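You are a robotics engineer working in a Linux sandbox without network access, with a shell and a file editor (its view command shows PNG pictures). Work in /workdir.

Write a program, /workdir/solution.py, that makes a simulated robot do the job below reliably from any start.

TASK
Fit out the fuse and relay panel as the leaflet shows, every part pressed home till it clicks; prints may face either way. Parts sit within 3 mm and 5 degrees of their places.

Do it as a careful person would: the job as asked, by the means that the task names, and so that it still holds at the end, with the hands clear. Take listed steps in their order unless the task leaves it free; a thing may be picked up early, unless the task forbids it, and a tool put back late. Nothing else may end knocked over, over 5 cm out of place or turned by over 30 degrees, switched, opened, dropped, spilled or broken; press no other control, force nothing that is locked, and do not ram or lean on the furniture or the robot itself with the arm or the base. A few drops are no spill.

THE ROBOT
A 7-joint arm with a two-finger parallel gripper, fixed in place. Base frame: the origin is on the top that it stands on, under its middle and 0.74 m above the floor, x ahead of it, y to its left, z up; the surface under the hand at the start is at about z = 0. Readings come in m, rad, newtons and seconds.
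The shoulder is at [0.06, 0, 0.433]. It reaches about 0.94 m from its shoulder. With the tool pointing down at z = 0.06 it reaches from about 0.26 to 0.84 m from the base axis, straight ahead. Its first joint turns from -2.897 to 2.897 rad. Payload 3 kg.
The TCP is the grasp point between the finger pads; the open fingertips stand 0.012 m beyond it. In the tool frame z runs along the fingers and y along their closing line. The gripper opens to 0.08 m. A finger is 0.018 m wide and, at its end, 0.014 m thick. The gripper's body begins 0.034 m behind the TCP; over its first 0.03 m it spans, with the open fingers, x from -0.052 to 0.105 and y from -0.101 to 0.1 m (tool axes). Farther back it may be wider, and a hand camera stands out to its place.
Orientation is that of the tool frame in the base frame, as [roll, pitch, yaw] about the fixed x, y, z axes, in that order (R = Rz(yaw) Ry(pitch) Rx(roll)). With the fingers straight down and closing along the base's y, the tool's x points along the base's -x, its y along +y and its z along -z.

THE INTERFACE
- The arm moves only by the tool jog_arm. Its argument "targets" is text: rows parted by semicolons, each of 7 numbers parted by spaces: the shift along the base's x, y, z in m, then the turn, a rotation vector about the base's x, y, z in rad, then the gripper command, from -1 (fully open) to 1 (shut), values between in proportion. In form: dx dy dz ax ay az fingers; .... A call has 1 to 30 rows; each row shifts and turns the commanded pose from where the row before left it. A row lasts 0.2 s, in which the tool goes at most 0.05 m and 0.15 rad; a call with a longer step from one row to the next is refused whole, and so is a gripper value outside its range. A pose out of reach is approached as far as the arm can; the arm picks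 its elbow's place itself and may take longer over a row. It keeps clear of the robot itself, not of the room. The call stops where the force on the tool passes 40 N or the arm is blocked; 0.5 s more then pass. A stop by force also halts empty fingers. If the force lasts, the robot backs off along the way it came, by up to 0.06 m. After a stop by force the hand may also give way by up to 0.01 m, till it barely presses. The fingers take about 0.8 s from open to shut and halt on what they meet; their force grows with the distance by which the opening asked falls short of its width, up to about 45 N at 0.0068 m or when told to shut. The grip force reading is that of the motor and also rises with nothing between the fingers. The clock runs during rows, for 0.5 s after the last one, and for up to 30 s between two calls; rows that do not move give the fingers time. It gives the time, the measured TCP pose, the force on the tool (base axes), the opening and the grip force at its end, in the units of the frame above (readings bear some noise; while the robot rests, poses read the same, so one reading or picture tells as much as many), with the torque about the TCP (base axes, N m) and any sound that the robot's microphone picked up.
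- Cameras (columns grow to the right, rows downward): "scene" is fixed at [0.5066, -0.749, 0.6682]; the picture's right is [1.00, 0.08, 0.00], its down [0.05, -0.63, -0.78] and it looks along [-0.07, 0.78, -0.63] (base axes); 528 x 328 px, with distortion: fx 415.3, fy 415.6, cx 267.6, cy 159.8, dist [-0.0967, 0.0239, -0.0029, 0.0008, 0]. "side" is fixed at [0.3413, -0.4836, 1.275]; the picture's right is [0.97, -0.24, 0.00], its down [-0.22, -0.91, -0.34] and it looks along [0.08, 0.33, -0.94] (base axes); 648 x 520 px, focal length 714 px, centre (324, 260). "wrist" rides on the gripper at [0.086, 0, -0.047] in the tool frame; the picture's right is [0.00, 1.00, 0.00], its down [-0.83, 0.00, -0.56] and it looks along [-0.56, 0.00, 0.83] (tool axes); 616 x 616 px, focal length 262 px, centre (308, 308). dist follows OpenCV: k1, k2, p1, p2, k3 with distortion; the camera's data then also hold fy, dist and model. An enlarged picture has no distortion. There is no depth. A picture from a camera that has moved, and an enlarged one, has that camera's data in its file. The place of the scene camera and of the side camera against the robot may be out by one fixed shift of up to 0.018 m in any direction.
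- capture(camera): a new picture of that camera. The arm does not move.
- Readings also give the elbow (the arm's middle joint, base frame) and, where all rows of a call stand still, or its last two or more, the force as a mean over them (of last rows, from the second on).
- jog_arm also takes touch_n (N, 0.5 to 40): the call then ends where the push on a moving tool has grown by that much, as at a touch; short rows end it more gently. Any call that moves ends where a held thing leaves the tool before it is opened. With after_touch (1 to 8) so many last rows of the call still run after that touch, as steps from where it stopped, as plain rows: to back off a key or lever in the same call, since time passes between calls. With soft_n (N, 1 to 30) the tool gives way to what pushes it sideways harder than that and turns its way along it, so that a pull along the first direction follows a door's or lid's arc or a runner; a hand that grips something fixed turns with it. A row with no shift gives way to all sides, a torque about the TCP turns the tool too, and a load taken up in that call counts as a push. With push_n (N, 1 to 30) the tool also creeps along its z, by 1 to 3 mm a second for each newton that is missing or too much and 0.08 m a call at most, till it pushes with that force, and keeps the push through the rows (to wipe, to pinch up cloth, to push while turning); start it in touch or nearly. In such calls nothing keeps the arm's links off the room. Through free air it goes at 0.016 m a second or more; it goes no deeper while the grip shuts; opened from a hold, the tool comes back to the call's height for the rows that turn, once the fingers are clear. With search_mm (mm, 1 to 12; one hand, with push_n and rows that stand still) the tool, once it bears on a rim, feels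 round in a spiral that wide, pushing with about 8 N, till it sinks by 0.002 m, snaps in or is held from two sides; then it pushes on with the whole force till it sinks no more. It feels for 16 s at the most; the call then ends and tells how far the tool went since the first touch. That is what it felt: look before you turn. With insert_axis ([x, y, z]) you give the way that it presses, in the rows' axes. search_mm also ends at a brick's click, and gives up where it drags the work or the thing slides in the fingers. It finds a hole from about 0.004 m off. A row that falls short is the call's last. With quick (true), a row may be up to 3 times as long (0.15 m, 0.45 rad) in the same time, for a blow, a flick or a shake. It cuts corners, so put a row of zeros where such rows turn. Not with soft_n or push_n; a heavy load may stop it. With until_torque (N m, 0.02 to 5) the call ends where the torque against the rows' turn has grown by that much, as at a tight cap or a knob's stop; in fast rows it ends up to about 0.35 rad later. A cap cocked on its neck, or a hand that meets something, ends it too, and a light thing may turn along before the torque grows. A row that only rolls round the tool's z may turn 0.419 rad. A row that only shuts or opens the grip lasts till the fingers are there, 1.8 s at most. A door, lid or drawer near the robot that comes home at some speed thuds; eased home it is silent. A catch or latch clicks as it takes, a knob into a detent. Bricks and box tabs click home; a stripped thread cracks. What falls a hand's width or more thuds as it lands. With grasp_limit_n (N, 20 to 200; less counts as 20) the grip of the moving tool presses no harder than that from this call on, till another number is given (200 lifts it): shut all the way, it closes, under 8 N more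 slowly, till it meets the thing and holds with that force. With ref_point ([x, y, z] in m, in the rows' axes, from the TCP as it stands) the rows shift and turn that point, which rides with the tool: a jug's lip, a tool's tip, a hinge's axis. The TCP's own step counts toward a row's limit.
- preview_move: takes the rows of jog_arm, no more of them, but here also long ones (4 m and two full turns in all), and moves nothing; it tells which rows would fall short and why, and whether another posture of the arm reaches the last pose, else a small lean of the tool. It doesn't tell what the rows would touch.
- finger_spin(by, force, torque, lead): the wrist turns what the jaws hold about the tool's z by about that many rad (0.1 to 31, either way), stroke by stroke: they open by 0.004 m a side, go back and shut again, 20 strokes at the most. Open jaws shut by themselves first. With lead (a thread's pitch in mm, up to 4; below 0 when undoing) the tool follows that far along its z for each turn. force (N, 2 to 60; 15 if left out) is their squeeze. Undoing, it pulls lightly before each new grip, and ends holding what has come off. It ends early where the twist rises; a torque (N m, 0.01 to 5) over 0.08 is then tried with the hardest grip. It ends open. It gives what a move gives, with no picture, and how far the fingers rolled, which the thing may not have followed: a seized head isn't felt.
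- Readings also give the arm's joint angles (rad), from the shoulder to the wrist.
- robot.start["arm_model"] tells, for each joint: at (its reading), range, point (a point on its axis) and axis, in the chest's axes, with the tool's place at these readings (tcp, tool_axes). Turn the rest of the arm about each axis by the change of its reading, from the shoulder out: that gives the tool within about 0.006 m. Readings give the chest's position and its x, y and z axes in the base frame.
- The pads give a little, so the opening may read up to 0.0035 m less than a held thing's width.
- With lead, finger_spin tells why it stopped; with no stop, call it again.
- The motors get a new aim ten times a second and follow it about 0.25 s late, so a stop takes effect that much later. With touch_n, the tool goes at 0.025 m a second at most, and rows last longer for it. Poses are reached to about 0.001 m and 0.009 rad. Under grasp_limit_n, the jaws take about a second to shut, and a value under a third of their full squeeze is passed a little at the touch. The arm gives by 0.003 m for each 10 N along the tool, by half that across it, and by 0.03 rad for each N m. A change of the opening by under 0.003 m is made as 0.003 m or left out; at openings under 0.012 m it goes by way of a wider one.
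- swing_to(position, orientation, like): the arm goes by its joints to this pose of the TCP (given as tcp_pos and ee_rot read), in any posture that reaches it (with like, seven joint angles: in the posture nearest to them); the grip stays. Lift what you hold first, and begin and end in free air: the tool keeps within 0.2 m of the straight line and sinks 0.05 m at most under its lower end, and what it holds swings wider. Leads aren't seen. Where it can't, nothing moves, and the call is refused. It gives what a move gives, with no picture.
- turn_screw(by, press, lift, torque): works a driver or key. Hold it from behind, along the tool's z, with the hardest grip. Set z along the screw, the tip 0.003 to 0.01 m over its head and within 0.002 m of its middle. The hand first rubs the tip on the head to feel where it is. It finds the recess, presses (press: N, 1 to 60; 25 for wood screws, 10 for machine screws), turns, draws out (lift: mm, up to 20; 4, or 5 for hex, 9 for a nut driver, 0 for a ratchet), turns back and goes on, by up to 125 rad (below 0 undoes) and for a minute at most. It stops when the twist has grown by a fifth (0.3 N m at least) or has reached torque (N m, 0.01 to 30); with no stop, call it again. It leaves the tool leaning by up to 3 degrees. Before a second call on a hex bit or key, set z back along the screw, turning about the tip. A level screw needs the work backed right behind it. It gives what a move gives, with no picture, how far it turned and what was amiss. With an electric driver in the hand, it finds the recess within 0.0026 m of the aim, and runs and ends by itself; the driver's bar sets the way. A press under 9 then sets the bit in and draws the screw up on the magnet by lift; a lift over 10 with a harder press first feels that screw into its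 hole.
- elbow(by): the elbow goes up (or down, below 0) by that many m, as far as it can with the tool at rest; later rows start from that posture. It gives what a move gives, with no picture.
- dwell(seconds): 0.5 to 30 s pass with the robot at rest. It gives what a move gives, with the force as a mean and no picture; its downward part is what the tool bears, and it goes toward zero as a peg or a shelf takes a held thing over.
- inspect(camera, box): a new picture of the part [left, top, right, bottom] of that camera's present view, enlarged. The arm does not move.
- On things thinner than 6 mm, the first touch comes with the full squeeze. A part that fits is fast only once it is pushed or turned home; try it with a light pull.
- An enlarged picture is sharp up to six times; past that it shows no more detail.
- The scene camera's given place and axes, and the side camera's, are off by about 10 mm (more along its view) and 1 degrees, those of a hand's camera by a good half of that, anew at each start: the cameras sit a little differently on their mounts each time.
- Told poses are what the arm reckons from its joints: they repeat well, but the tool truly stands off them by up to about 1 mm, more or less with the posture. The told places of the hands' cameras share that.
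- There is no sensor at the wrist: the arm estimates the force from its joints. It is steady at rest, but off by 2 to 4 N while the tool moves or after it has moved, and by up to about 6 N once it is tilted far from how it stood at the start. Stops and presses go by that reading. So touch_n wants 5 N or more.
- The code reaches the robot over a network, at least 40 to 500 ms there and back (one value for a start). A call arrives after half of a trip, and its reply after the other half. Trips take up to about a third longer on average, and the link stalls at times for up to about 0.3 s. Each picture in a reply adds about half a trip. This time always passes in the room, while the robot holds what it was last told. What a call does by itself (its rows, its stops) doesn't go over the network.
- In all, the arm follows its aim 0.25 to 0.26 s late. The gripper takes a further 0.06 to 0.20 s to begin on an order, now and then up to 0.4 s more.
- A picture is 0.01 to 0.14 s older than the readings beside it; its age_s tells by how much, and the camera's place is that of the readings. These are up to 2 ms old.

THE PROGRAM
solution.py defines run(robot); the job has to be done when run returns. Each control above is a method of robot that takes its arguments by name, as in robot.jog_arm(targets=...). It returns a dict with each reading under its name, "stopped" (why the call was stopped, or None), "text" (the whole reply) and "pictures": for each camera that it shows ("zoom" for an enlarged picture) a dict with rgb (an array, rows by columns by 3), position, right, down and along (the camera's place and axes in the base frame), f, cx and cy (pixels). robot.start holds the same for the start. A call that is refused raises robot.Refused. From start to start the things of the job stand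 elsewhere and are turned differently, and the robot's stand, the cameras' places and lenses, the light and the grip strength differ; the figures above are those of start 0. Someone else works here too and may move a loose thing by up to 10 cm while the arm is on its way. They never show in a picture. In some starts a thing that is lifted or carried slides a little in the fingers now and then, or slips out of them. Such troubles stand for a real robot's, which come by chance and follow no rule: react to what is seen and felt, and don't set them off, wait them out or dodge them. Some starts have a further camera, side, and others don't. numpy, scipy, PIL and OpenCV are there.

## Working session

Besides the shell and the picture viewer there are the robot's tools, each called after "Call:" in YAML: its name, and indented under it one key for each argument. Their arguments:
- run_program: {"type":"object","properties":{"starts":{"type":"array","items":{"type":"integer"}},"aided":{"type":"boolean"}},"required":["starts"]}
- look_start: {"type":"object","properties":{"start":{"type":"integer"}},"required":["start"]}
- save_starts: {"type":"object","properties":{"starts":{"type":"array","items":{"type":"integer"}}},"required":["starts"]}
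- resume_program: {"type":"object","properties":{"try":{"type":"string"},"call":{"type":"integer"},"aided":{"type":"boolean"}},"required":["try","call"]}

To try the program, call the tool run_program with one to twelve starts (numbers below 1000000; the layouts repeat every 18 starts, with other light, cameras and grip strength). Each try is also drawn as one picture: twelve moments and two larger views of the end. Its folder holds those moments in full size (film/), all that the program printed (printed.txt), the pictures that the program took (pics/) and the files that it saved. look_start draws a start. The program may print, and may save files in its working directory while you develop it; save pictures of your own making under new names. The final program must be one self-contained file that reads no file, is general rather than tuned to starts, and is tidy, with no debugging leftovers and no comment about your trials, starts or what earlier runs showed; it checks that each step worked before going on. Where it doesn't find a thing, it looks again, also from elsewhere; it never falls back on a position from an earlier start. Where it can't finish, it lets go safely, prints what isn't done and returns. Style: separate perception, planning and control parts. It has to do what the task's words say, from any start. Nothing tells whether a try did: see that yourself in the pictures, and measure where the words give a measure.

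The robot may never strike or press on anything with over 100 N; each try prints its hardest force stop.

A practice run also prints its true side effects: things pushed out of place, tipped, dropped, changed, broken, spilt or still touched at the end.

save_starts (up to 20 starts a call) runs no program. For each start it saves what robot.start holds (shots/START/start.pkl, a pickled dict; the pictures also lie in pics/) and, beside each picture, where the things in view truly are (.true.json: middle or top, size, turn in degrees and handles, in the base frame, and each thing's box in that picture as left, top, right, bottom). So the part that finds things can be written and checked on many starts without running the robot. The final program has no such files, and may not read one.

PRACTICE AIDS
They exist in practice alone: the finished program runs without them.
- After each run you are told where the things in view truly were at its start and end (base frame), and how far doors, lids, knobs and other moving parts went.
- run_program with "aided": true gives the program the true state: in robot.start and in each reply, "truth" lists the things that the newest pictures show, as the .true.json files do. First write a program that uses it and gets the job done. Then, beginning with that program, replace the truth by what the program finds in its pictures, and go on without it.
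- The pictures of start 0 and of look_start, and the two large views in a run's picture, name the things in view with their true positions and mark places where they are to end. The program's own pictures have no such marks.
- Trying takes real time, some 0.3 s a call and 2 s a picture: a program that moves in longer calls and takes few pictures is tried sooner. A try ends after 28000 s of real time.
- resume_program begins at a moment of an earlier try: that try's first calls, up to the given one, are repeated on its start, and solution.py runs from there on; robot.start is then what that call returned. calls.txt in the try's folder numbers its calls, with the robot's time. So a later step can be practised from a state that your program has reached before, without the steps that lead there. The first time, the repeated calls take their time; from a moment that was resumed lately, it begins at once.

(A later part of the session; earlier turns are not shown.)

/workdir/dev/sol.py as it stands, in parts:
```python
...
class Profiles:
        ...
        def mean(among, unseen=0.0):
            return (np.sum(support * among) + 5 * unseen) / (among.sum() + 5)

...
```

Call:
run_program:
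  starts: [1064,1065,1066,1067,1068,1069,1070,1071,1072,1073]

```text
start 1064: the program ran to its end; ended at 1426 s after 912 calls; force stops 0; side effects: none; picture: runs/048_start1064/film.png
truly, at the start (base frame, m): five amp fuse middle [0.499, 0.366, 0.002], turned 66.0 degrees; ten amp fuse middle [0.67, 0.092, 0.002], turned 100.0 degrees; twenty amp fuse middle [0.532, 0.237, 0.002], turned -135.0 degrees; fifteen amp fuse middle [0.756, 0.279, 0.01], turned 37.0 degrees; seven and a half amp fuse middle [0.525, 0.332, 0.002], turned -152.0 degrees; thirty amp fuse middle [0.388, 0.184, 0.002], turned -8.0 degrees; starter relay middle [0.405, -0.11, 0.01], turned -146.0 degrees; lamp relay middle [0.342, 0.146, 0.01], turned 58.0 degrees; flasher unit middle [0.36, 0.048, 0.021], turned -36.0 degrees; ignition unit middle [0.551, 0.273, 0.016], turned 172.0 degrees; diode block middle [0.633, 0.023, 0.007], turned 175.0 degrees; test port bung middle [0.277, -0.091, 0.009], turned 41.0 degrees; fuse cover middle [0.463, 0.184, 0.015], turned 34.0 degrees; relay parts board middle [0.36, 0.007, 0.01], turned -134.0 degrees; fuse parts board middle [0.741, 0.326, 0.009], turned -148.0 degrees; leaflet middle [0.707, -0.098, 0.133], turned -135.0 degrees
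truly, at the end (base frame, m): five amp fuse middle [0.587, 0.223, 0.04], turned 45.0 degrees; ten amp fuse middle [0.574, 0.209, 0.04], turned 45.0 degrees; twenty amp fuse middle [0.56, 0.196, 0.04], turned 45.0 degrees; fifteen amp fuse middle [0.547, 0.183, 0.04], turned -135.0 degrees; seven and a half amp fuse middle [0.533, 0.169, 0.04], turned -135.0 degrees; thirty amp fuse middle [0.52, 0.156, 0.04], turned -135.0 degrees; starter relay middle [0.623, 0.187, 0.044], turned -135.0 degrees; lamp relay middle [0.596, 0.16, 0.044], turned 45.0 degrees; flasher unit middle [0.567, 0.131, 0.047], turned 45.0 degrees; ignition unit middle [0.53, 0.094, 0.051], turned -135.0 degrees; diode block middle [0.501, 0.133, 0.043], turned -135.0 degrees; test port bung middle [0.482, 0.114, 0.036], turned -169.0 degrees; fuse cover middle [0.553, 0.19, 0.044], turned 45.0 degrees; leaflet middle [0.707, -0.098, 0.133], turned -135.0 degrees; relay parts board middle [0.36, 0.007, 0.01], turned -134.0 degrees; fuse parts board middle [0.741, 0.326, 0.009], turned -148.0 degrees
Every part is pressed home.

start 1065: the program ran to its end; ended at 1634 s after 1018 calls; force stops 4, the hardest at 40 N; side effects: none; picture: runs/048_start1065/film.png
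truly, at the start (base frame, m): five amp fuse middle [0.253, 0.255, 0.01], turned 36.0 degrees; ten amp fuse middle [0.341, 0.238, 0.01], turned 48.0 degrees; twenty amp fuse middle [0.563, 0.156, 0.002], turned -30.0 degrees; fifteen amp fuse middle [0.319, 0.392, 0.002], turned -138.0 degrees; seven and a half amp fuse middle [0.435, 0.41, 0.002], turned -129.0 degrees; thirty amp fuse middle [0.413, 0.13, 0.002], turned -28.0 degrees; starter relay middle [0.653, 0.35, 0.01], turned -48.0 degrees; lamp relay middle [0.323, 0.192, 0.01], turned -76.0 degrees; flasher unit middle [0.824, 0.225, 0.013], turned -121.0 degrees; ignition unit middle [0.837, 0.167, 0.011], turned -48.0 degrees; diode block middle [0.443, 0.08, 0.007], turned 164.0 degrees; test port bung middle [0.463, 0.372, 0.009], turned -85.0 degrees; fuse cover middle [0.142, 0.453, 0.01], turned -13.0 degrees; leaflet middle [0.451, 0.555, 0.133], turned -3.0 degrees; fuse parts board middle [0.196, 0.209, 0.009], turned -4.0 degrees; freeze spray can middle [-0.05, 0.61, 0.103], turned 8.0 degrees
truly, at the end (base frame, m): five amp fuse middle [0.377, 0.258, 0.039], turned -180.0 degrees; ten amp fuse middle [0.396, 0.258, 0.04], turned -180.0 degrees; twenty amp fuse middle [0.415, 0.258, 0.04], turned -180.0 degrees; fifteen amp fuse middle [0.434, 0.258, 0.039], turned 0.0 degrees; seven and a half amp fuse middle [0.453, 0.258, 0.039], turned 0.0 degrees; thirty amp fuse middle [0.472, 0.258, 0.039], turned 0.0 degrees; starter relay middle [0.378, 0.308, 0.044], turned 180.0 degrees; lamp relay middle [0.416, 0.308, 0.044], turned 180.0 degrees; flasher unit middle [0.456, 0.308, 0.047], turned -180.0 degrees; ignition unit middle [0.509, 0.308, 0.051], turned -179.0 degrees; diode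 block middle [0.502, 0.26, 0.043], turned -178.0 degrees; test port bung middle [0.529, 0.26, 0.036], turned 161.0 degrees; fuse cover middle [0.425, 0.257, 0.044], turned 0.0 degrees; relay parts board middle [0.69, 0.25, 0.01], turned 0.0 degrees; leaflet middle [0.451, 0.555, 0.133], turned -3.0 degrees; fuse parts board middle [0.196, 0.209, 0.009], turned -4.0 degrees
Every part is pressed home.

start 1066: the program ran to its end; ended at 1730 s after 1033 calls; force stops 0; side effects: none; picture: runs/048_start1066/film.png
truly, at the start (base frame, m): five amp fuse middle [0.6, 0.18, 0.002], turned -161.0 degrees; ten amp fuse middle [0.797, -0.11, 0.002], turned 39.0 degrees; twenty amp fuse middle [0.653, 0.088, 0.002], turned 167.0 degrees; fifteen amp fuse middle [0.883, 0.108, 0.002], turned 67.0 degrees; seven and a half amp fuse middle [0.725, -0.104, 0.002], turned 52.0 degrees; thirty amp fuse middle [0.726, 0.121, 0.002], turned -127.0 degrees; starter relay middle [0.278, 0.137, 0.01], turned -67.0 degrees; lamp relay middle [0.542, 0.079, 0.01], turned -72.0 degrees; flasher unit middle [0.193, 0.007, 0.013], turned -77.0 degrees; ignition unit middle [0.655, -0.109, 0.016], turned 8.0 degrees; diode block middle [0.555, 0.112, 0.007], turned -14.0 degrees; test port bung middle [0.231, 0.119, 0.009], turned 50.0 degrees; fuse cover middle [0.87, -0.088, 0.016], turned -80.0 degrees; leaflet middle [0.614, -0.292, 0.133], turned -176.0 degrees; relay parts board middle [0.31, 0.0, 0.01], turned -180.0 degrees; fuse parts board middle [0.79, 0.0, 0.009], turned -180.0 degrees
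truly, at the end (base frame, m): five amp fuse middle [0.623, -0.007, 0.04], turned 0.0 degrees; ten amp fuse middle [0.604, -0.007, 0.04], turned 0.0 degrees; twenty amp fuse middle [0.585, -0.007, 0.04], turned 0.0 degrees; fifteen amp fuse middle [0.566, -0.008, 0.039], turned -180.0 degrees; seven and a half amp fuse middle [0.547, -0.007, 0.04], turned 180.0 degrees; thirty amp fuse middle [0.528, -0.008, 0.04], turned 180.0 degrees; starter relay middle [0.623, -0.058, 0.044], turned 180.0 degrees; lamp relay middle [0.585, -0.058, 0.044], turned 0.0 degrees; flasher unit middle [0.544, -0.058, 0.047], turned 0.0 degrees; ignition unit middle [0.491, -0.058, 0.051], turned 180.0 degrees; diode block middle [0.498, -0.01, 0.043], turned 179.0 degrees; test port bung middle [0.471, -0.01, 0.037], turned 141.0 degrees; fuse cover middle [0.576, -0.007, 0.044], turned 0.0 degrees; leaflet middle [0.614, -0.292, 0.133], turned -176.0 degrees; fuse parts board middle [0.79, 0.0, 0.009], turned 180.0 degrees; relay parts board middle [0.31, 0.0, 0.01], turned -180.0 degrees
Every part is pressed home.

start 1067: the program ran to its end; ended at 1477 s after 891 calls; force stops 1, the hardest at 40 N; side effects: none; picture: runs/048_start1067/film.png
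truly, at the start (base frame, m): five amp fuse middle [0.417, 0.107, 0.002], turned -93.0 degrees; ten amp fuse middle [0.353, 0.153, 0.002], turned 63.0 degrees; twenty amp fuse middle [0.286, 0.344, 0.002], turned -125.0 degrees; fifteen amp fuse middle [0.211, 0.356, 0.002], turned -163.0 degrees; seven and a half amp fuse middle [0.341, 0.207, 0.01], turned -125.0 degrees; thirty amp fuse middle [0.152, 0.121, 0.002], turned 180.0 degrees; starter relay middle [0.586, 0.24, 0.012], turned 63.0 degrees; lamp relay middle [0.552, 0.365, 0.01], turned -145.0 degrees; flasher unit middle [0.604, 0.133, 0.013], turned 2.0 degrees; ignition unit middle [0.439, 0.149, 0.011], turned -172.0 degrees; diode block middle [0.776, 0.423, 0.007], turned 153.0 degrees; test port bung middle [0.672, 0.356, 0.009], turned -112.0 degrees; fuse cover middle [0.351, 0.022, 0.01], turned 23.0 degrees
truly, at the end (base frame, m): five amp fuse middle [0.377, 0.257, 0.04], turned 180.0 degrees; ten amp fuse middle [0.396, 0.256, 0.04], turned 180.0 degrees; twenty amp fuse middle [0.415, 0.257, 0.04], turned 180.0 degrees; fifteen amp fuse middle [0.434, 0.257, 0.04], turned 0.0 degrees; seven and a half amp fuse middle [0.453, 0.257, 0.04], turned 0.0 degrees; thirty amp fuse middle [0.472, 0.258, 0.039], turned 0.0 degrees; starter relay middle [0.378, 0.308, 0.044], turned -180.0 degrees; lamp relay middle [0.417, 0.308, 0.044], turned -180.0 degrees; flasher unit middle [0.456, 0.308, 0.047], turned 0.0 degrees; ignition unit middle [0.509, 0.308, 0.051], turned 179.0 degrees; diode block middle [0.502, 0.26, 0.043], turned 179.0 degrees; test port bung middle [0.529, 0.26, 0.036], turned 3.0 degrees; fuse cover middle [0.425, 0.257, 0.044], turned 0.0 degrees; relay parts board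 middle [0.69, 0.25, 0.01], turned 0.0 degrees; leaflet middle [0.323, 0.516, 0.133], turned -5.0 degrees; fuse parts board middle [0.21, 0.25, 0.009], turned 0.0 degrees
Every part is pressed home.

start 1068: the program ran to its end; ended at 1666 s after 1010 calls; force stops 1, the hardest at 40 N; side effects: none; picture: runs/048_start1068/film.png
truly, at the start (base frame, m): five amp fuse middle [0.346, 0.255, 0.002], turned 12.0 degrees; ten amp fuse middle [0.3, -0.001, 0.002], turned -56.0 degrees; twenty amp fuse middle [0.392, 0.182, 0.002], turned 159.0 degrees; fifteen amp fuse middle [0.488, 0.11, 0.002], turned 7.0 degrees; seven and a half amp fuse middle [0.432, 0.042, 0.006], turned 142.0 degrees; thirty amp fuse middle [0.365, -0.09, 0.002], turned 78.0 degrees; starter relay middle [0.744, -0.341, 0.01], turned -68.0 degrees; lamp relay middle [0.569, -0.188, 0.013], turned 83.0 degrees; flasher unit middle [0.551, -0.254, 0.013], turned -126.0 degrees; ignition unit middle [0.679, -0.078, 0.011], turned -138.0 degrees; diode block middle [0.551, -0.381, 0.007], turned 161.0 degrees; test port bung middle [0.651, -0.391, 0.009], turned 31.0 degrees; fuse cover middle [0.578, 0.004, 0.015], turned 144.0 degrees; relay parts board middle [0.665, -0.24, 0.01], turned -45.0 degrees
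truly, at the end (base frame, m): five amp fuse middle [0.449, -0.014, 0.04], turned 135.0 degrees; ten amp fuse middle [0.462, -0.027, 0.04], turned -45.0 degrees; twenty amp fuse middle [0.476, -0.041, 0.04], turned 135.0 degrees; fifteen amp fuse middle [0.489, -0.054, 0.039], turned 135.0 degrees; seven and a half amp fuse middle [0.503, -0.067, 0.039], turned -45.0 degrees; thirty amp fuse middle [0.516, -0.081, 0.04], turned -45.0 degrees; starter relay middle [0.486, 0.021, 0.044], turned 135.0 degrees; lamp relay middle [0.512, -0.006, 0.044], turned 135.0 degrees; flasher unit middle [0.54, -0.034, 0.047], turned -45.0 degrees; ignition unit middle [0.578, -0.071, 0.051], turned 136.0 degrees; diode block middle [0.539, -0.1, 0.043], turned 135.0 degrees; test port bung middle [0.558, -0.12, 0.036], turned -63.0 degrees; fuse cover middle [0.482, -0.048, 0.044], turned 135.0 degrees; relay parts board middle [0.665, -0.24, 0.01], turned -45.0 degrees; leaflet middle [0.632, 0.201, 0.133], turned -47.0 degrees; fuse parts board middle [0.325, 0.099, 0.009], turned -45.0 degrees
Every part is pressed home.

start 1069: the program ran to its end; ended at 1636 s after 838 calls; force stops 1, the hardest at 40 N; side effects: none; picture: runs/048_start1069/film.png
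truly, at the start (base frame, m): five amp fuse middle [0.526, 0.414, 0.002], turned -141.0 degrees; ten amp fuse middle [0.433, 0.178, 0.002], turned 3.0 degrees; twenty amp fuse middle [0.148, 0.227, 0.002], turned 147.0 degrees; fifteen amp fuse middle [0.382, 0.093, 0.002], turned -152.0 degrees; seven and a half amp fuse middle [0.31, 0.286, 0.01], turned 37.0 degrees; thirty amp fuse middle [0.234, 0.462, 0.002], turned -136.0 degrees; starter relay middle [0.704, 0.115, 0.014], turned -176.0 degrees; lamp relay middle [0.574, 0.415, 0.01], turned -177.0 degrees; flasher unit middle [0.75, 0.419, 0.013], turned 97.0 degrees; ignition unit middle [0.744, 0.343, 0.023], turned -98.0 degrees; diode block middle [0.858, 0.237, 0.013], turned 66.0 degrees; test port bung middle [0.814, 0.364, 0.009], turned -122.0 degrees; fuse cover middle [0.386, 0.467, 0.01], turned 173.0 degrees; fuse parts board middle [0.271, 0.302, 0.009], turned 1.0 degrees; freeze spray can middle [0.0, 0.66, 0.103], turned 8.0 degrees; leaflet middle [0.451, 0.618, 0.133], turned 0.0 degrees
truly, at the end (base frame, m): five amp fuse middle [0.427, 0.307, 0.04], turned 180.0 degrees; ten amp fuse middle [0.446, 0.307, 0.04], turned 180.0 degrees; twenty amp fuse middle [0.465, 0.307, 0.04], turned 180.0 degrees; fifteen amp fuse middle [0.484, 0.307, 0.04], turned 0.0 degrees; seven and a half amp fuse middle [0.503, 0.306, 0.04], turned 0.0 degrees; thirty amp fuse middle [0.522, 0.307, 0.04], turned 0.0 degrees; starter relay middle [0.429, 0.358, 0.044], turned -180.0 degrees; lamp relay middle [0.467, 0.358, 0.044], turned 0.0 degrees; flasher unit middle [0.506, 0.358, 0.047], turned 0.0 degrees; ignition unit middle [0.559, 0.358, 0.051], turned -180.0 degrees; diode block middle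 [0.552, 0.31, 0.043], turned -179.0 degrees; test port bung middle [0.579, 0.31, 0.037], turned 94.0 degrees; fuse cover middle [0.475, 0.307, 0.044], turned 180.0 degrees; leaflet middle [0.451, 0.618, 0.133], turned 0.0 degrees; fuse parts board middle [0.272, 0.302, 0.009], turned 1.0 degrees; relay parts board middle [0.762, 0.221, 0.01], turned 31.0 degrees
Every part is pressed home.

start 1070: the program ran to its end; ended at 1514 s after 854 calls; force stops 2, the hardest at 40 N; side effects: none; picture: runs/048_start1070/film.png
truly, at the start (base frame, m): five amp fuse middle [0.248, -0.046, 0.002], turned 94.0 degrees; ten amp fuse middle [0.158, -0.337, 0.002], turned -160.0 degrees; twenty amp fuse middle [0.067, -0.267, 0.002], turned -65.0 degrees; fifteen amp fuse middle [0.129, -0.416, 0.002], turned -116.0 degrees; seven and a half amp fuse middle [0.37, -0.279, 0.002], turned -19.0 degrees; thirty amp fuse middle [0.116, -0.319, 0.002], turned 104.0 degrees; starter relay middle [0.371, -0.718, 0.01], turned -127.0 degrees; lamp relay middle [0.177, -0.541, 0.015], turned -172.0 degrees; flasher unit middle [0.258, -0.687, 0.017], turned -22.0 degrees; ignition unit middle [0.244, -0.794, 0.011], turned 80.0 degrees; diode block middle [0.168, -0.738, 0.007], turned 117.0 degrees; test port bung middle [0.169, -0.489, 0.009], turned 118.0 degrees; fuse cover middle [0.421, -0.137, 0.01], turned 118.0 degrees
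truly, at the end (base frame, m): five amp fuse middle [0.257, -0.327, 0.04], turned 90.0 degrees; ten amp fuse middle [0.257, -0.346, 0.04], turned 90.0 degrees; twenty amp fuse middle [0.257, -0.365, 0.04], turned 90.0 degrees; fifteen amp fuse middle [0.256, -0.384, 0.039], turned -90.0 degrees; seven and a half amp fuse middle [0.257, -0.403, 0.04], turned -90.0 degrees; thirty amp fuse middle [0.257, -0.422, 0.04], turned -90.0 degrees; starter relay middle [0.308, -0.328, 0.044], turned 90.0 degrees; lamp relay middle [0.308, -0.366, 0.044], turned 90.0 degrees; flasher unit middle [0.308, -0.406, 0.047], turned -90.0 degrees; ignition unit middle [0.308, -0.459, 0.051], turned 90.0 degrees; diode block middle [0.26, -0.452, 0.043], turned 91.0 degrees; test port bung middle [0.26, -0.479, 0.036], turned -109.0 degrees; fuse cover middle [0.257, -0.374, 0.044], turned 90.0 degrees; leaflet middle [0.54, -0.449, 0.133], turned -90.0 degrees; relay parts board middle [0.145, -0.637, 0.01], turned -55.0 degrees; fuse parts board middle [0.25, -0.16, 0.009], turned -90.0 degrees
Every part is pressed home.

start 1071: the program ran to its end; ended at 1337 s after 790 calls; force stops 1, the hardest at 40 N; side effects: none; picture: runs/048_start1071/film.png
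truly, at the start (base frame, m): five amp fuse middle [0.422, -0.004, 0.002], turned -57.0 degrees; ten amp fuse middle [0.315, -0.155, 0.002], turned 98.0 degrees; twenty amp fuse middle [0.42, -0.246, 0.002], turned -71.0 degrees; fifteen amp fuse middle [0.293, -0.076, 0.002], turned 143.0 degrees; seven and a half amp fuse middle [0.463, 0.031, 0.002], turned 38.0 degrees; thirty amp fuse middle [0.533, -0.036, 0.01], turned 21.0 degrees; starter relay middle [0.732, -0.307, 0.018], turned 69.0 degrees; lamp relay middle [0.518, -0.234, 0.01], turned -147.0 degrees; flasher unit middle [0.762, -0.262, 0.017], turned 119.0 degrees; ignition unit middle [0.45, -0.189, 0.015], turned 176.0 degrees; diode block middle [0.598, -0.1, 0.01], turned 128.0 degrees; test port bung middle [0.636, -0.449, 0.009], turned -64.0 degrees; fuse cover middle [0.296, 0.201, 0.016], turned 107.0 degrees; leaflet middle [0.636, 0.103, 0.133], turned -54.0 degrees; fuse parts board middle [0.324, 0.073, 0.009], turned -45.0 degrees; relay parts board middle [0.706, -0.341, 0.01], turned -34.0 degrees
truly, at the end (base frame, m): five amp fuse middle [0.449, -0.084, 0.039], turned 135.0 degrees; ten amp fuse middle [0.462, -0.098, 0.04], turned 135.0 degrees; twenty amp fuse middle [0.475, -0.112, 0.039], turned 135.0 degrees; fifteen amp fuse middle [0.489, -0.125, 0.04], turned -45.0 degrees; seven and a half amp fuse middle [0.502, -0.138, 0.04], turned -45.0 degrees; thirty amp fuse middle [0.516, -0.151, 0.039], turned 135.0 degrees; starter relay middle [0.486, -0.05, 0.044], turned 135.0 degrees; lamp relay middle [0.512, -0.076, 0.044], turned 135.0 degrees; flasher unit middle [0.54, -0.105, 0.047], turned -45.0 degrees; ignition unit middle [0.578, -0.142, 0.051], turned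 135.0 degrees; diode block middle [0.539, -0.171, 0.043], turned 136.0 degrees; test port bung middle [0.558, -0.19, 0.036], turned -79.0 degrees; fuse cover middle [0.482, -0.118, 0.044], turned -45.0 degrees; leaflet middle [0.636, 0.103, 0.133], turned -54.0 degrees; relay parts board middle [0.706, -0.34, 0.01], turned -34.0 degrees; fuse parts board middle [0.324, 0.073, 0.009], turned -45.0 degrees
Every part is pressed home.

start 1072: the program ran to its end; ended at 1511 s after 836 calls; force stops 0; side effects: none; picture: runs/048_start1072/film.png
truly, at the start (base frame, m): five amp fuse middle [0.536, 0.254, 0.002], turned -152.0 degrees; ten amp fuse middle [0.393, 0.333, 0.01], turned -79.0 degrees; twenty amp fuse middle [0.246, 0.301, 0.01], turned -157.0 degrees; fifteen amp fuse middle [0.304, 0.372, 0.002], turned -147.0 degrees; seven and a half amp fuse middle [0.294, 0.316, 0.01], turned -37.0 degrees; thirty amp fuse middle [0.47, 0.4, 0.006], turned 88.0 degrees; starter relay middle [0.684, 0.285, 0.01], turned 38.0 degrees; lamp relay middle [0.82, 0.181, 0.018], turned -142.0 degrees; flasher unit middle [0.882, 0.161, 0.021], turned -36.0 degrees; ignition unit middle [0.464, 0.209, 0.011], turned 75.0 degrees; diode block middle [0.74, 0.384, 0.007], turned -111.0 degrees; test port bung middle [0.564, 0.444, 0.009], turned 75.0 degrees; fuse cover middle [0.59, 0.164, 0.01], turned -127.0 degrees; fuse parts board middle [0.318, 0.272, 0.009], turned 0.0 degrees; relay parts board middle [0.795, 0.211, 0.01], turned 5.0 degrees; leaflet middle [0.55, 0.603, 0.133], turned 6.0 degrees
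truly, at the end (base frame, m): five amp fuse middle [0.477, 0.308, 0.039], turned -180.0 degrees; ten amp fuse middle [0.496, 0.308, 0.039], turned 180.0 degrees; twenty amp fuse middle [0.515, 0.308, 0.039], turned 180.0 degrees; fifteen amp fuse middle [0.534, 0.307, 0.04], turned 0.0 degrees; seven and a half amp fuse middle [0.553, 0.307, 0.04], turned 0.0 degrees; thirty amp fuse middle [0.572, 0.307, 0.039], turned 0.0 degrees; starter relay middle [0.479, 0.358, 0.044], turned 180.0 degrees; lamp relay middle [0.516, 0.358, 0.044], turned 0.0 degrees; flasher unit middle [0.556, 0.358, 0.047], turned 0.0 degrees; ignition unit middle [0.609, 0.358, 0.051], turned 180.0 degrees; diode block middle [0.602, 0.31, 0.043], turned -178.0 degrees; test port bung middle [0.629, 0.31, 0.037], turned -19.0 degrees; fuse cover middle [0.525, 0.307, 0.044], turned -180.0 degrees; leaflet middle [0.55, 0.603, 0.133], turned 6.0 degrees; fuse parts board middle [0.319, 0.273, 0.009], turned 0.0 degrees; relay parts board middle [0.795, 0.211, 0.01], turned 5.0 degrees
Every part is pressed home.

start 1073: the program ran to its end; ended at 1558 s after 958 calls; force stops 0; side effects: none; picture: runs/048_start1073/film.png
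truly, at the start (base frame, m): five amp fuse middle [0.593, 0.395, 0.002], turned -62.0 degrees; ten amp fuse middle [0.285, 0.174, 0.002], turned -103.0 degrees; twenty amp fuse middle [0.408, 0.386, 0.002], turned -16.0 degrees; fifteen amp fuse middle [0.158, 0.323, 0.01], turned -63.0 degrees; seven and a half amp fuse middle [0.583, 0.13, 0.002], turned 127.0 degrees; thirty amp fuse middle [0.547, 0.4, 0.002], turned -88.0 degrees; starter relay middle [0.607, 0.361, 0.012], turned 28.0 degrees; lamp relay middle [0.522, 0.136, 0.01], turned -37.0 degrees; flasher unit middle [0.818, 0.274, 0.013], turned 119.0 degrees; ignition unit middle [0.666, 0.119, 0.011], turned -124.0 degrees; diode block middle [0.668, 0.005, 0.007], turned -29.0 degrees; test port bung middle [0.682, 0.349, 0.009], turned 14.0 degrees; fuse cover middle [0.224, 0.403, 0.015], turned 153.0 degrees; leaflet middle [0.527, 0.552, 0.133], turned 5.0 degrees; fuse parts board middle [0.232, 0.309, 0.009], turned -8.0 degrees
truly, at the end (base frame, m): five amp fuse middle [0.427, 0.258, 0.039], turned 180.0 degrees; ten amp fuse middle [0.446, 0.257, 0.04], turned -180.0 degrees; twenty amp fuse middle [0.465, 0.258, 0.04], turned -180.0 degrees; fifteen amp fuse middle [0.484, 0.258, 0.04], turned 0.0 degrees; seven and a half amp fuse middle [0.503, 0.258, 0.04], turned 0.0 degrees; thirty amp fuse middle [0.522, 0.257, 0.04], turned 0.0 degrees; starter relay middle [0.428, 0.308, 0.044], turned 180.0 degrees; lamp relay middle [0.467, 0.308, 0.044], turned 180.0 degrees; flasher unit middle [0.506, 0.308, 0.047], turned 0.0 degrees; ignition unit middle [0.559, 0.308, 0.051], turned -180.0 degrees; diode block middle [0.552, 0.26, 0.043], turned -180.0 degrees; test port bung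 middle [0.579, 0.26, 0.037], turned -18.0 degrees; fuse cover middle [0.474, 0.257, 0.044], turned -180.0 degrees; leaflet middle [0.527, 0.552, 0.133], turned 5.0 degrees; relay parts board middle [0.712, 0.238, 0.01], turned 0.0 degrees; fuse parts board middle [0.232, 0.309, 0.009], turned -8.0 degrees
Every part is pressed home.
```

```bash
cd /workdir/runs; ls 048_start1064 | tr '\n' ' '; echo; head -3 048_start1064/calls.txt; for d in 048_*; do echo "$d printed: $(cat $d/printed.txt | tr '\n' ' ') thud $(grep -c thud $d/calls.txt) left $(grep -c 'left the tool' $d/calls.txt) captures $(grep -c capture $d/calls.txt)"; done; ls 048_start1064/film; cmp /workdir/solution.py /workdir/dev/sol.py && echo same; python3 - <<'E'
import numpy as np
H=np.array([(-73,-23),(-54,-23),(-35,-23),(-16,-23),(3,-23),(22,-23),(-72,28),(-34,28),(6,28),(59,28),(52,-20),(79,-20),(-25.5,-23)],float)
E={1064:"587 223 574 209 560 196 547 183 533 169 520 156 623 187 596 160 567 131 530 94 501 133 482 114 553 190",
1065:"377 258 396 258 415 258 434 258 453 258 472 258 378 308 416 308 456 308 509 308 502 260 529 260 425 257",
1066:"623 -7 604 -7 585 -7 566 -8 547 -7 528 -8 623 -58 585 -58 544 -58 491 -58 498 -10 471 -10 576 -7",
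1067:"377 257 396 256 415 257 434 257 453 257 472 258 378 308 417 308 456 308 509 308 502 260 529 260 425 257",
1068:"449 -14 462 -27 476 -41 489 -54 503 -67 516 -81 486 21 512 -6 540 -34 578 -71 539 -100 558 -120 482 -48",
1069:"427 307 446 307 465 307 484 307 503 306 522 307 429 358 467 358 506 358 559 358 552 310 579 310 475 307",
1070:"257 -327 257 -346 257 -365 256 -384 257 -403 257 -422 308 -328 308 -366 308 -406 308 -459 260 -452 260 -479 257 -374",
1071:"449 -84 462 -98 475 -112 489 -125 502 -138 516 -151 486 -50 512 -76 540 -105 578 -142 539 -171 558 -190 482 -118",
1072:"477 308 496 308 515 308 534 307 553 307 572 307 479 358 516 358 556 358 609 358 602 310 629 310 525 307",
1073:"427 258 446 257 465 258 484 258 503 258 522 257 428 308 467 308 506 308 559 308 552 260 579 260 474 257"}
for s,t in E.items():
    P=np.array(t.split(),float).reshape(-1,2); p=P@[1,1j]; h=H@[1,1j]
    r=np.sum((p-p.mean())*np.conj(h-h.mean())); r/=abs(r)
    print(s,'worst off its seat, mm:',abs(p-p.mean()-r*(h-h.mean())).max().round(1))
E
```

```text
calls.txt film film.png pics printed.txt solution.py 
1 1.1 s jog_arm
2 2.9 s swing_to
3 3.0 s inspect
048_start1064 printed: Every part is pressed home.  thud 0 left 0 captures 12
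048_start1065 printed: Every part is pressed home.  thud 0 left 0 captures 18
048_start1066 printed: Every part is pressed home.  thud 0 left 0 captures 12
048_start1067 printed: Every part is pressed home.  thud 0 left 0 captures 12
048_start1068 printed: Every part is pressed home.  thud 0 left 0 captures 24
048_start1069 printed: Every part is pressed home.  thud 0 left 0 captures 6
048_start1070 printed: Every part is pressed home.  thud 0 left 0 captures 6
048_start1071 printed: Every part is pressed home.  thud 0 left 0 captures 6
048_start1072 printed: Every part is pressed home.  thud 0 left 0 captures 6
048_start1073 printed: Every part is pressed home.  thud 0 left 0 captures 12
00_0s.png
01_37s.png
02_111s.png
03_156s.png
04_221s.png
05_347s.png
06_479s.png
07_731s.png
08_859s.png
09_1004s.png
10_1239s.png
11_1426s.png
same
1064 worst off its seat, mm: 0.9
1065 worst off its seat, mm: 0.7
1066 worst off its seat, mm: 0.9
1067 worst off its seat, mm: 1.0
1068 worst off its seat, mm: 0.9
1069 worst off its seat, mm: 0.9
1070 worst off its seat, mm: 0.9
1071 worst off its seat, mm: 0.9
1072 worst off its seat, mm: 0.9
1073 worst off its seat, mm: 0.9
```

View /workdir/runs/048_start1065/film.png

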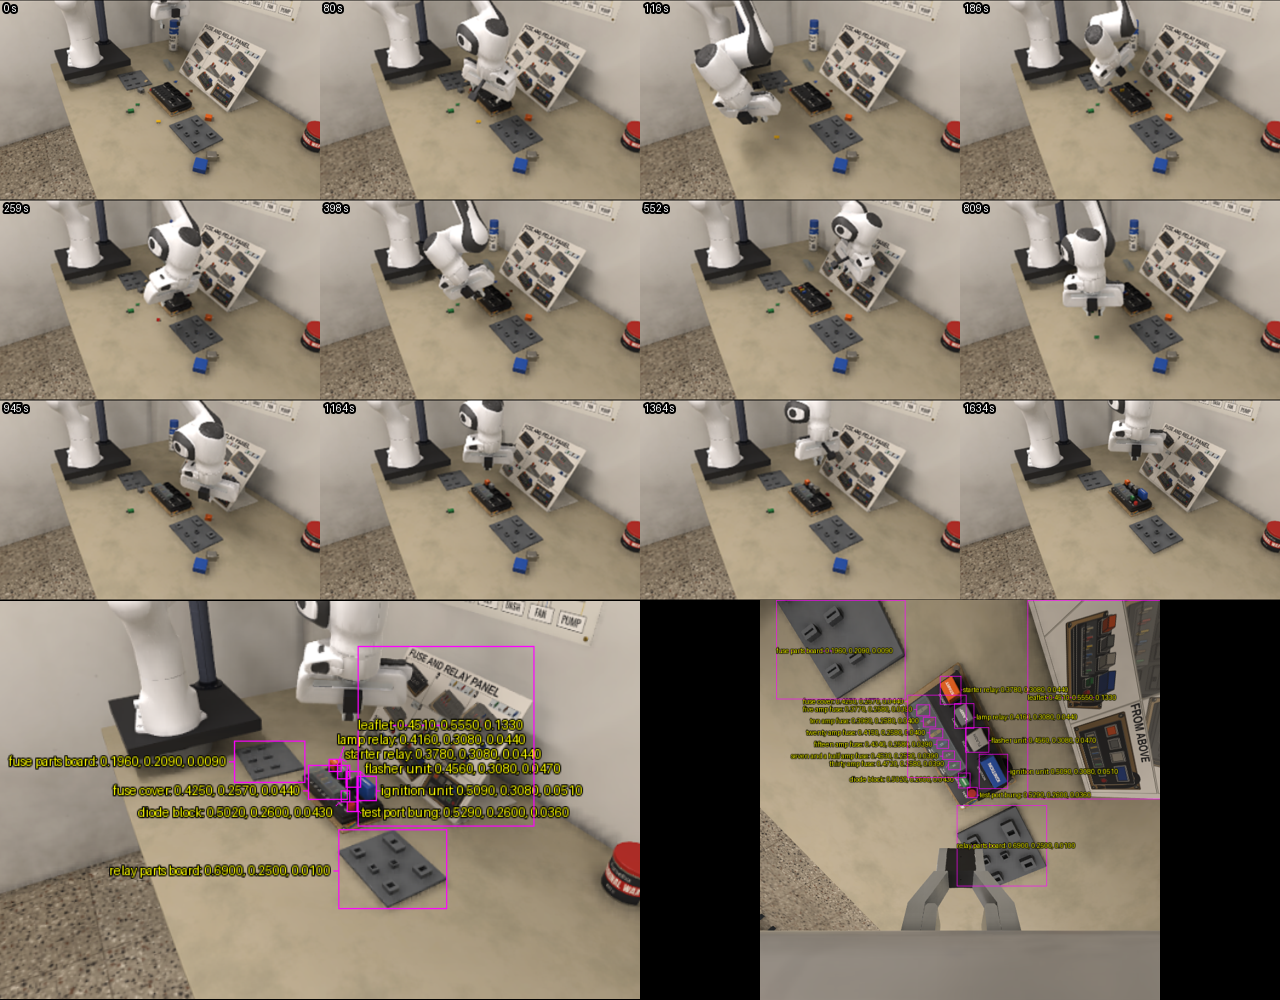

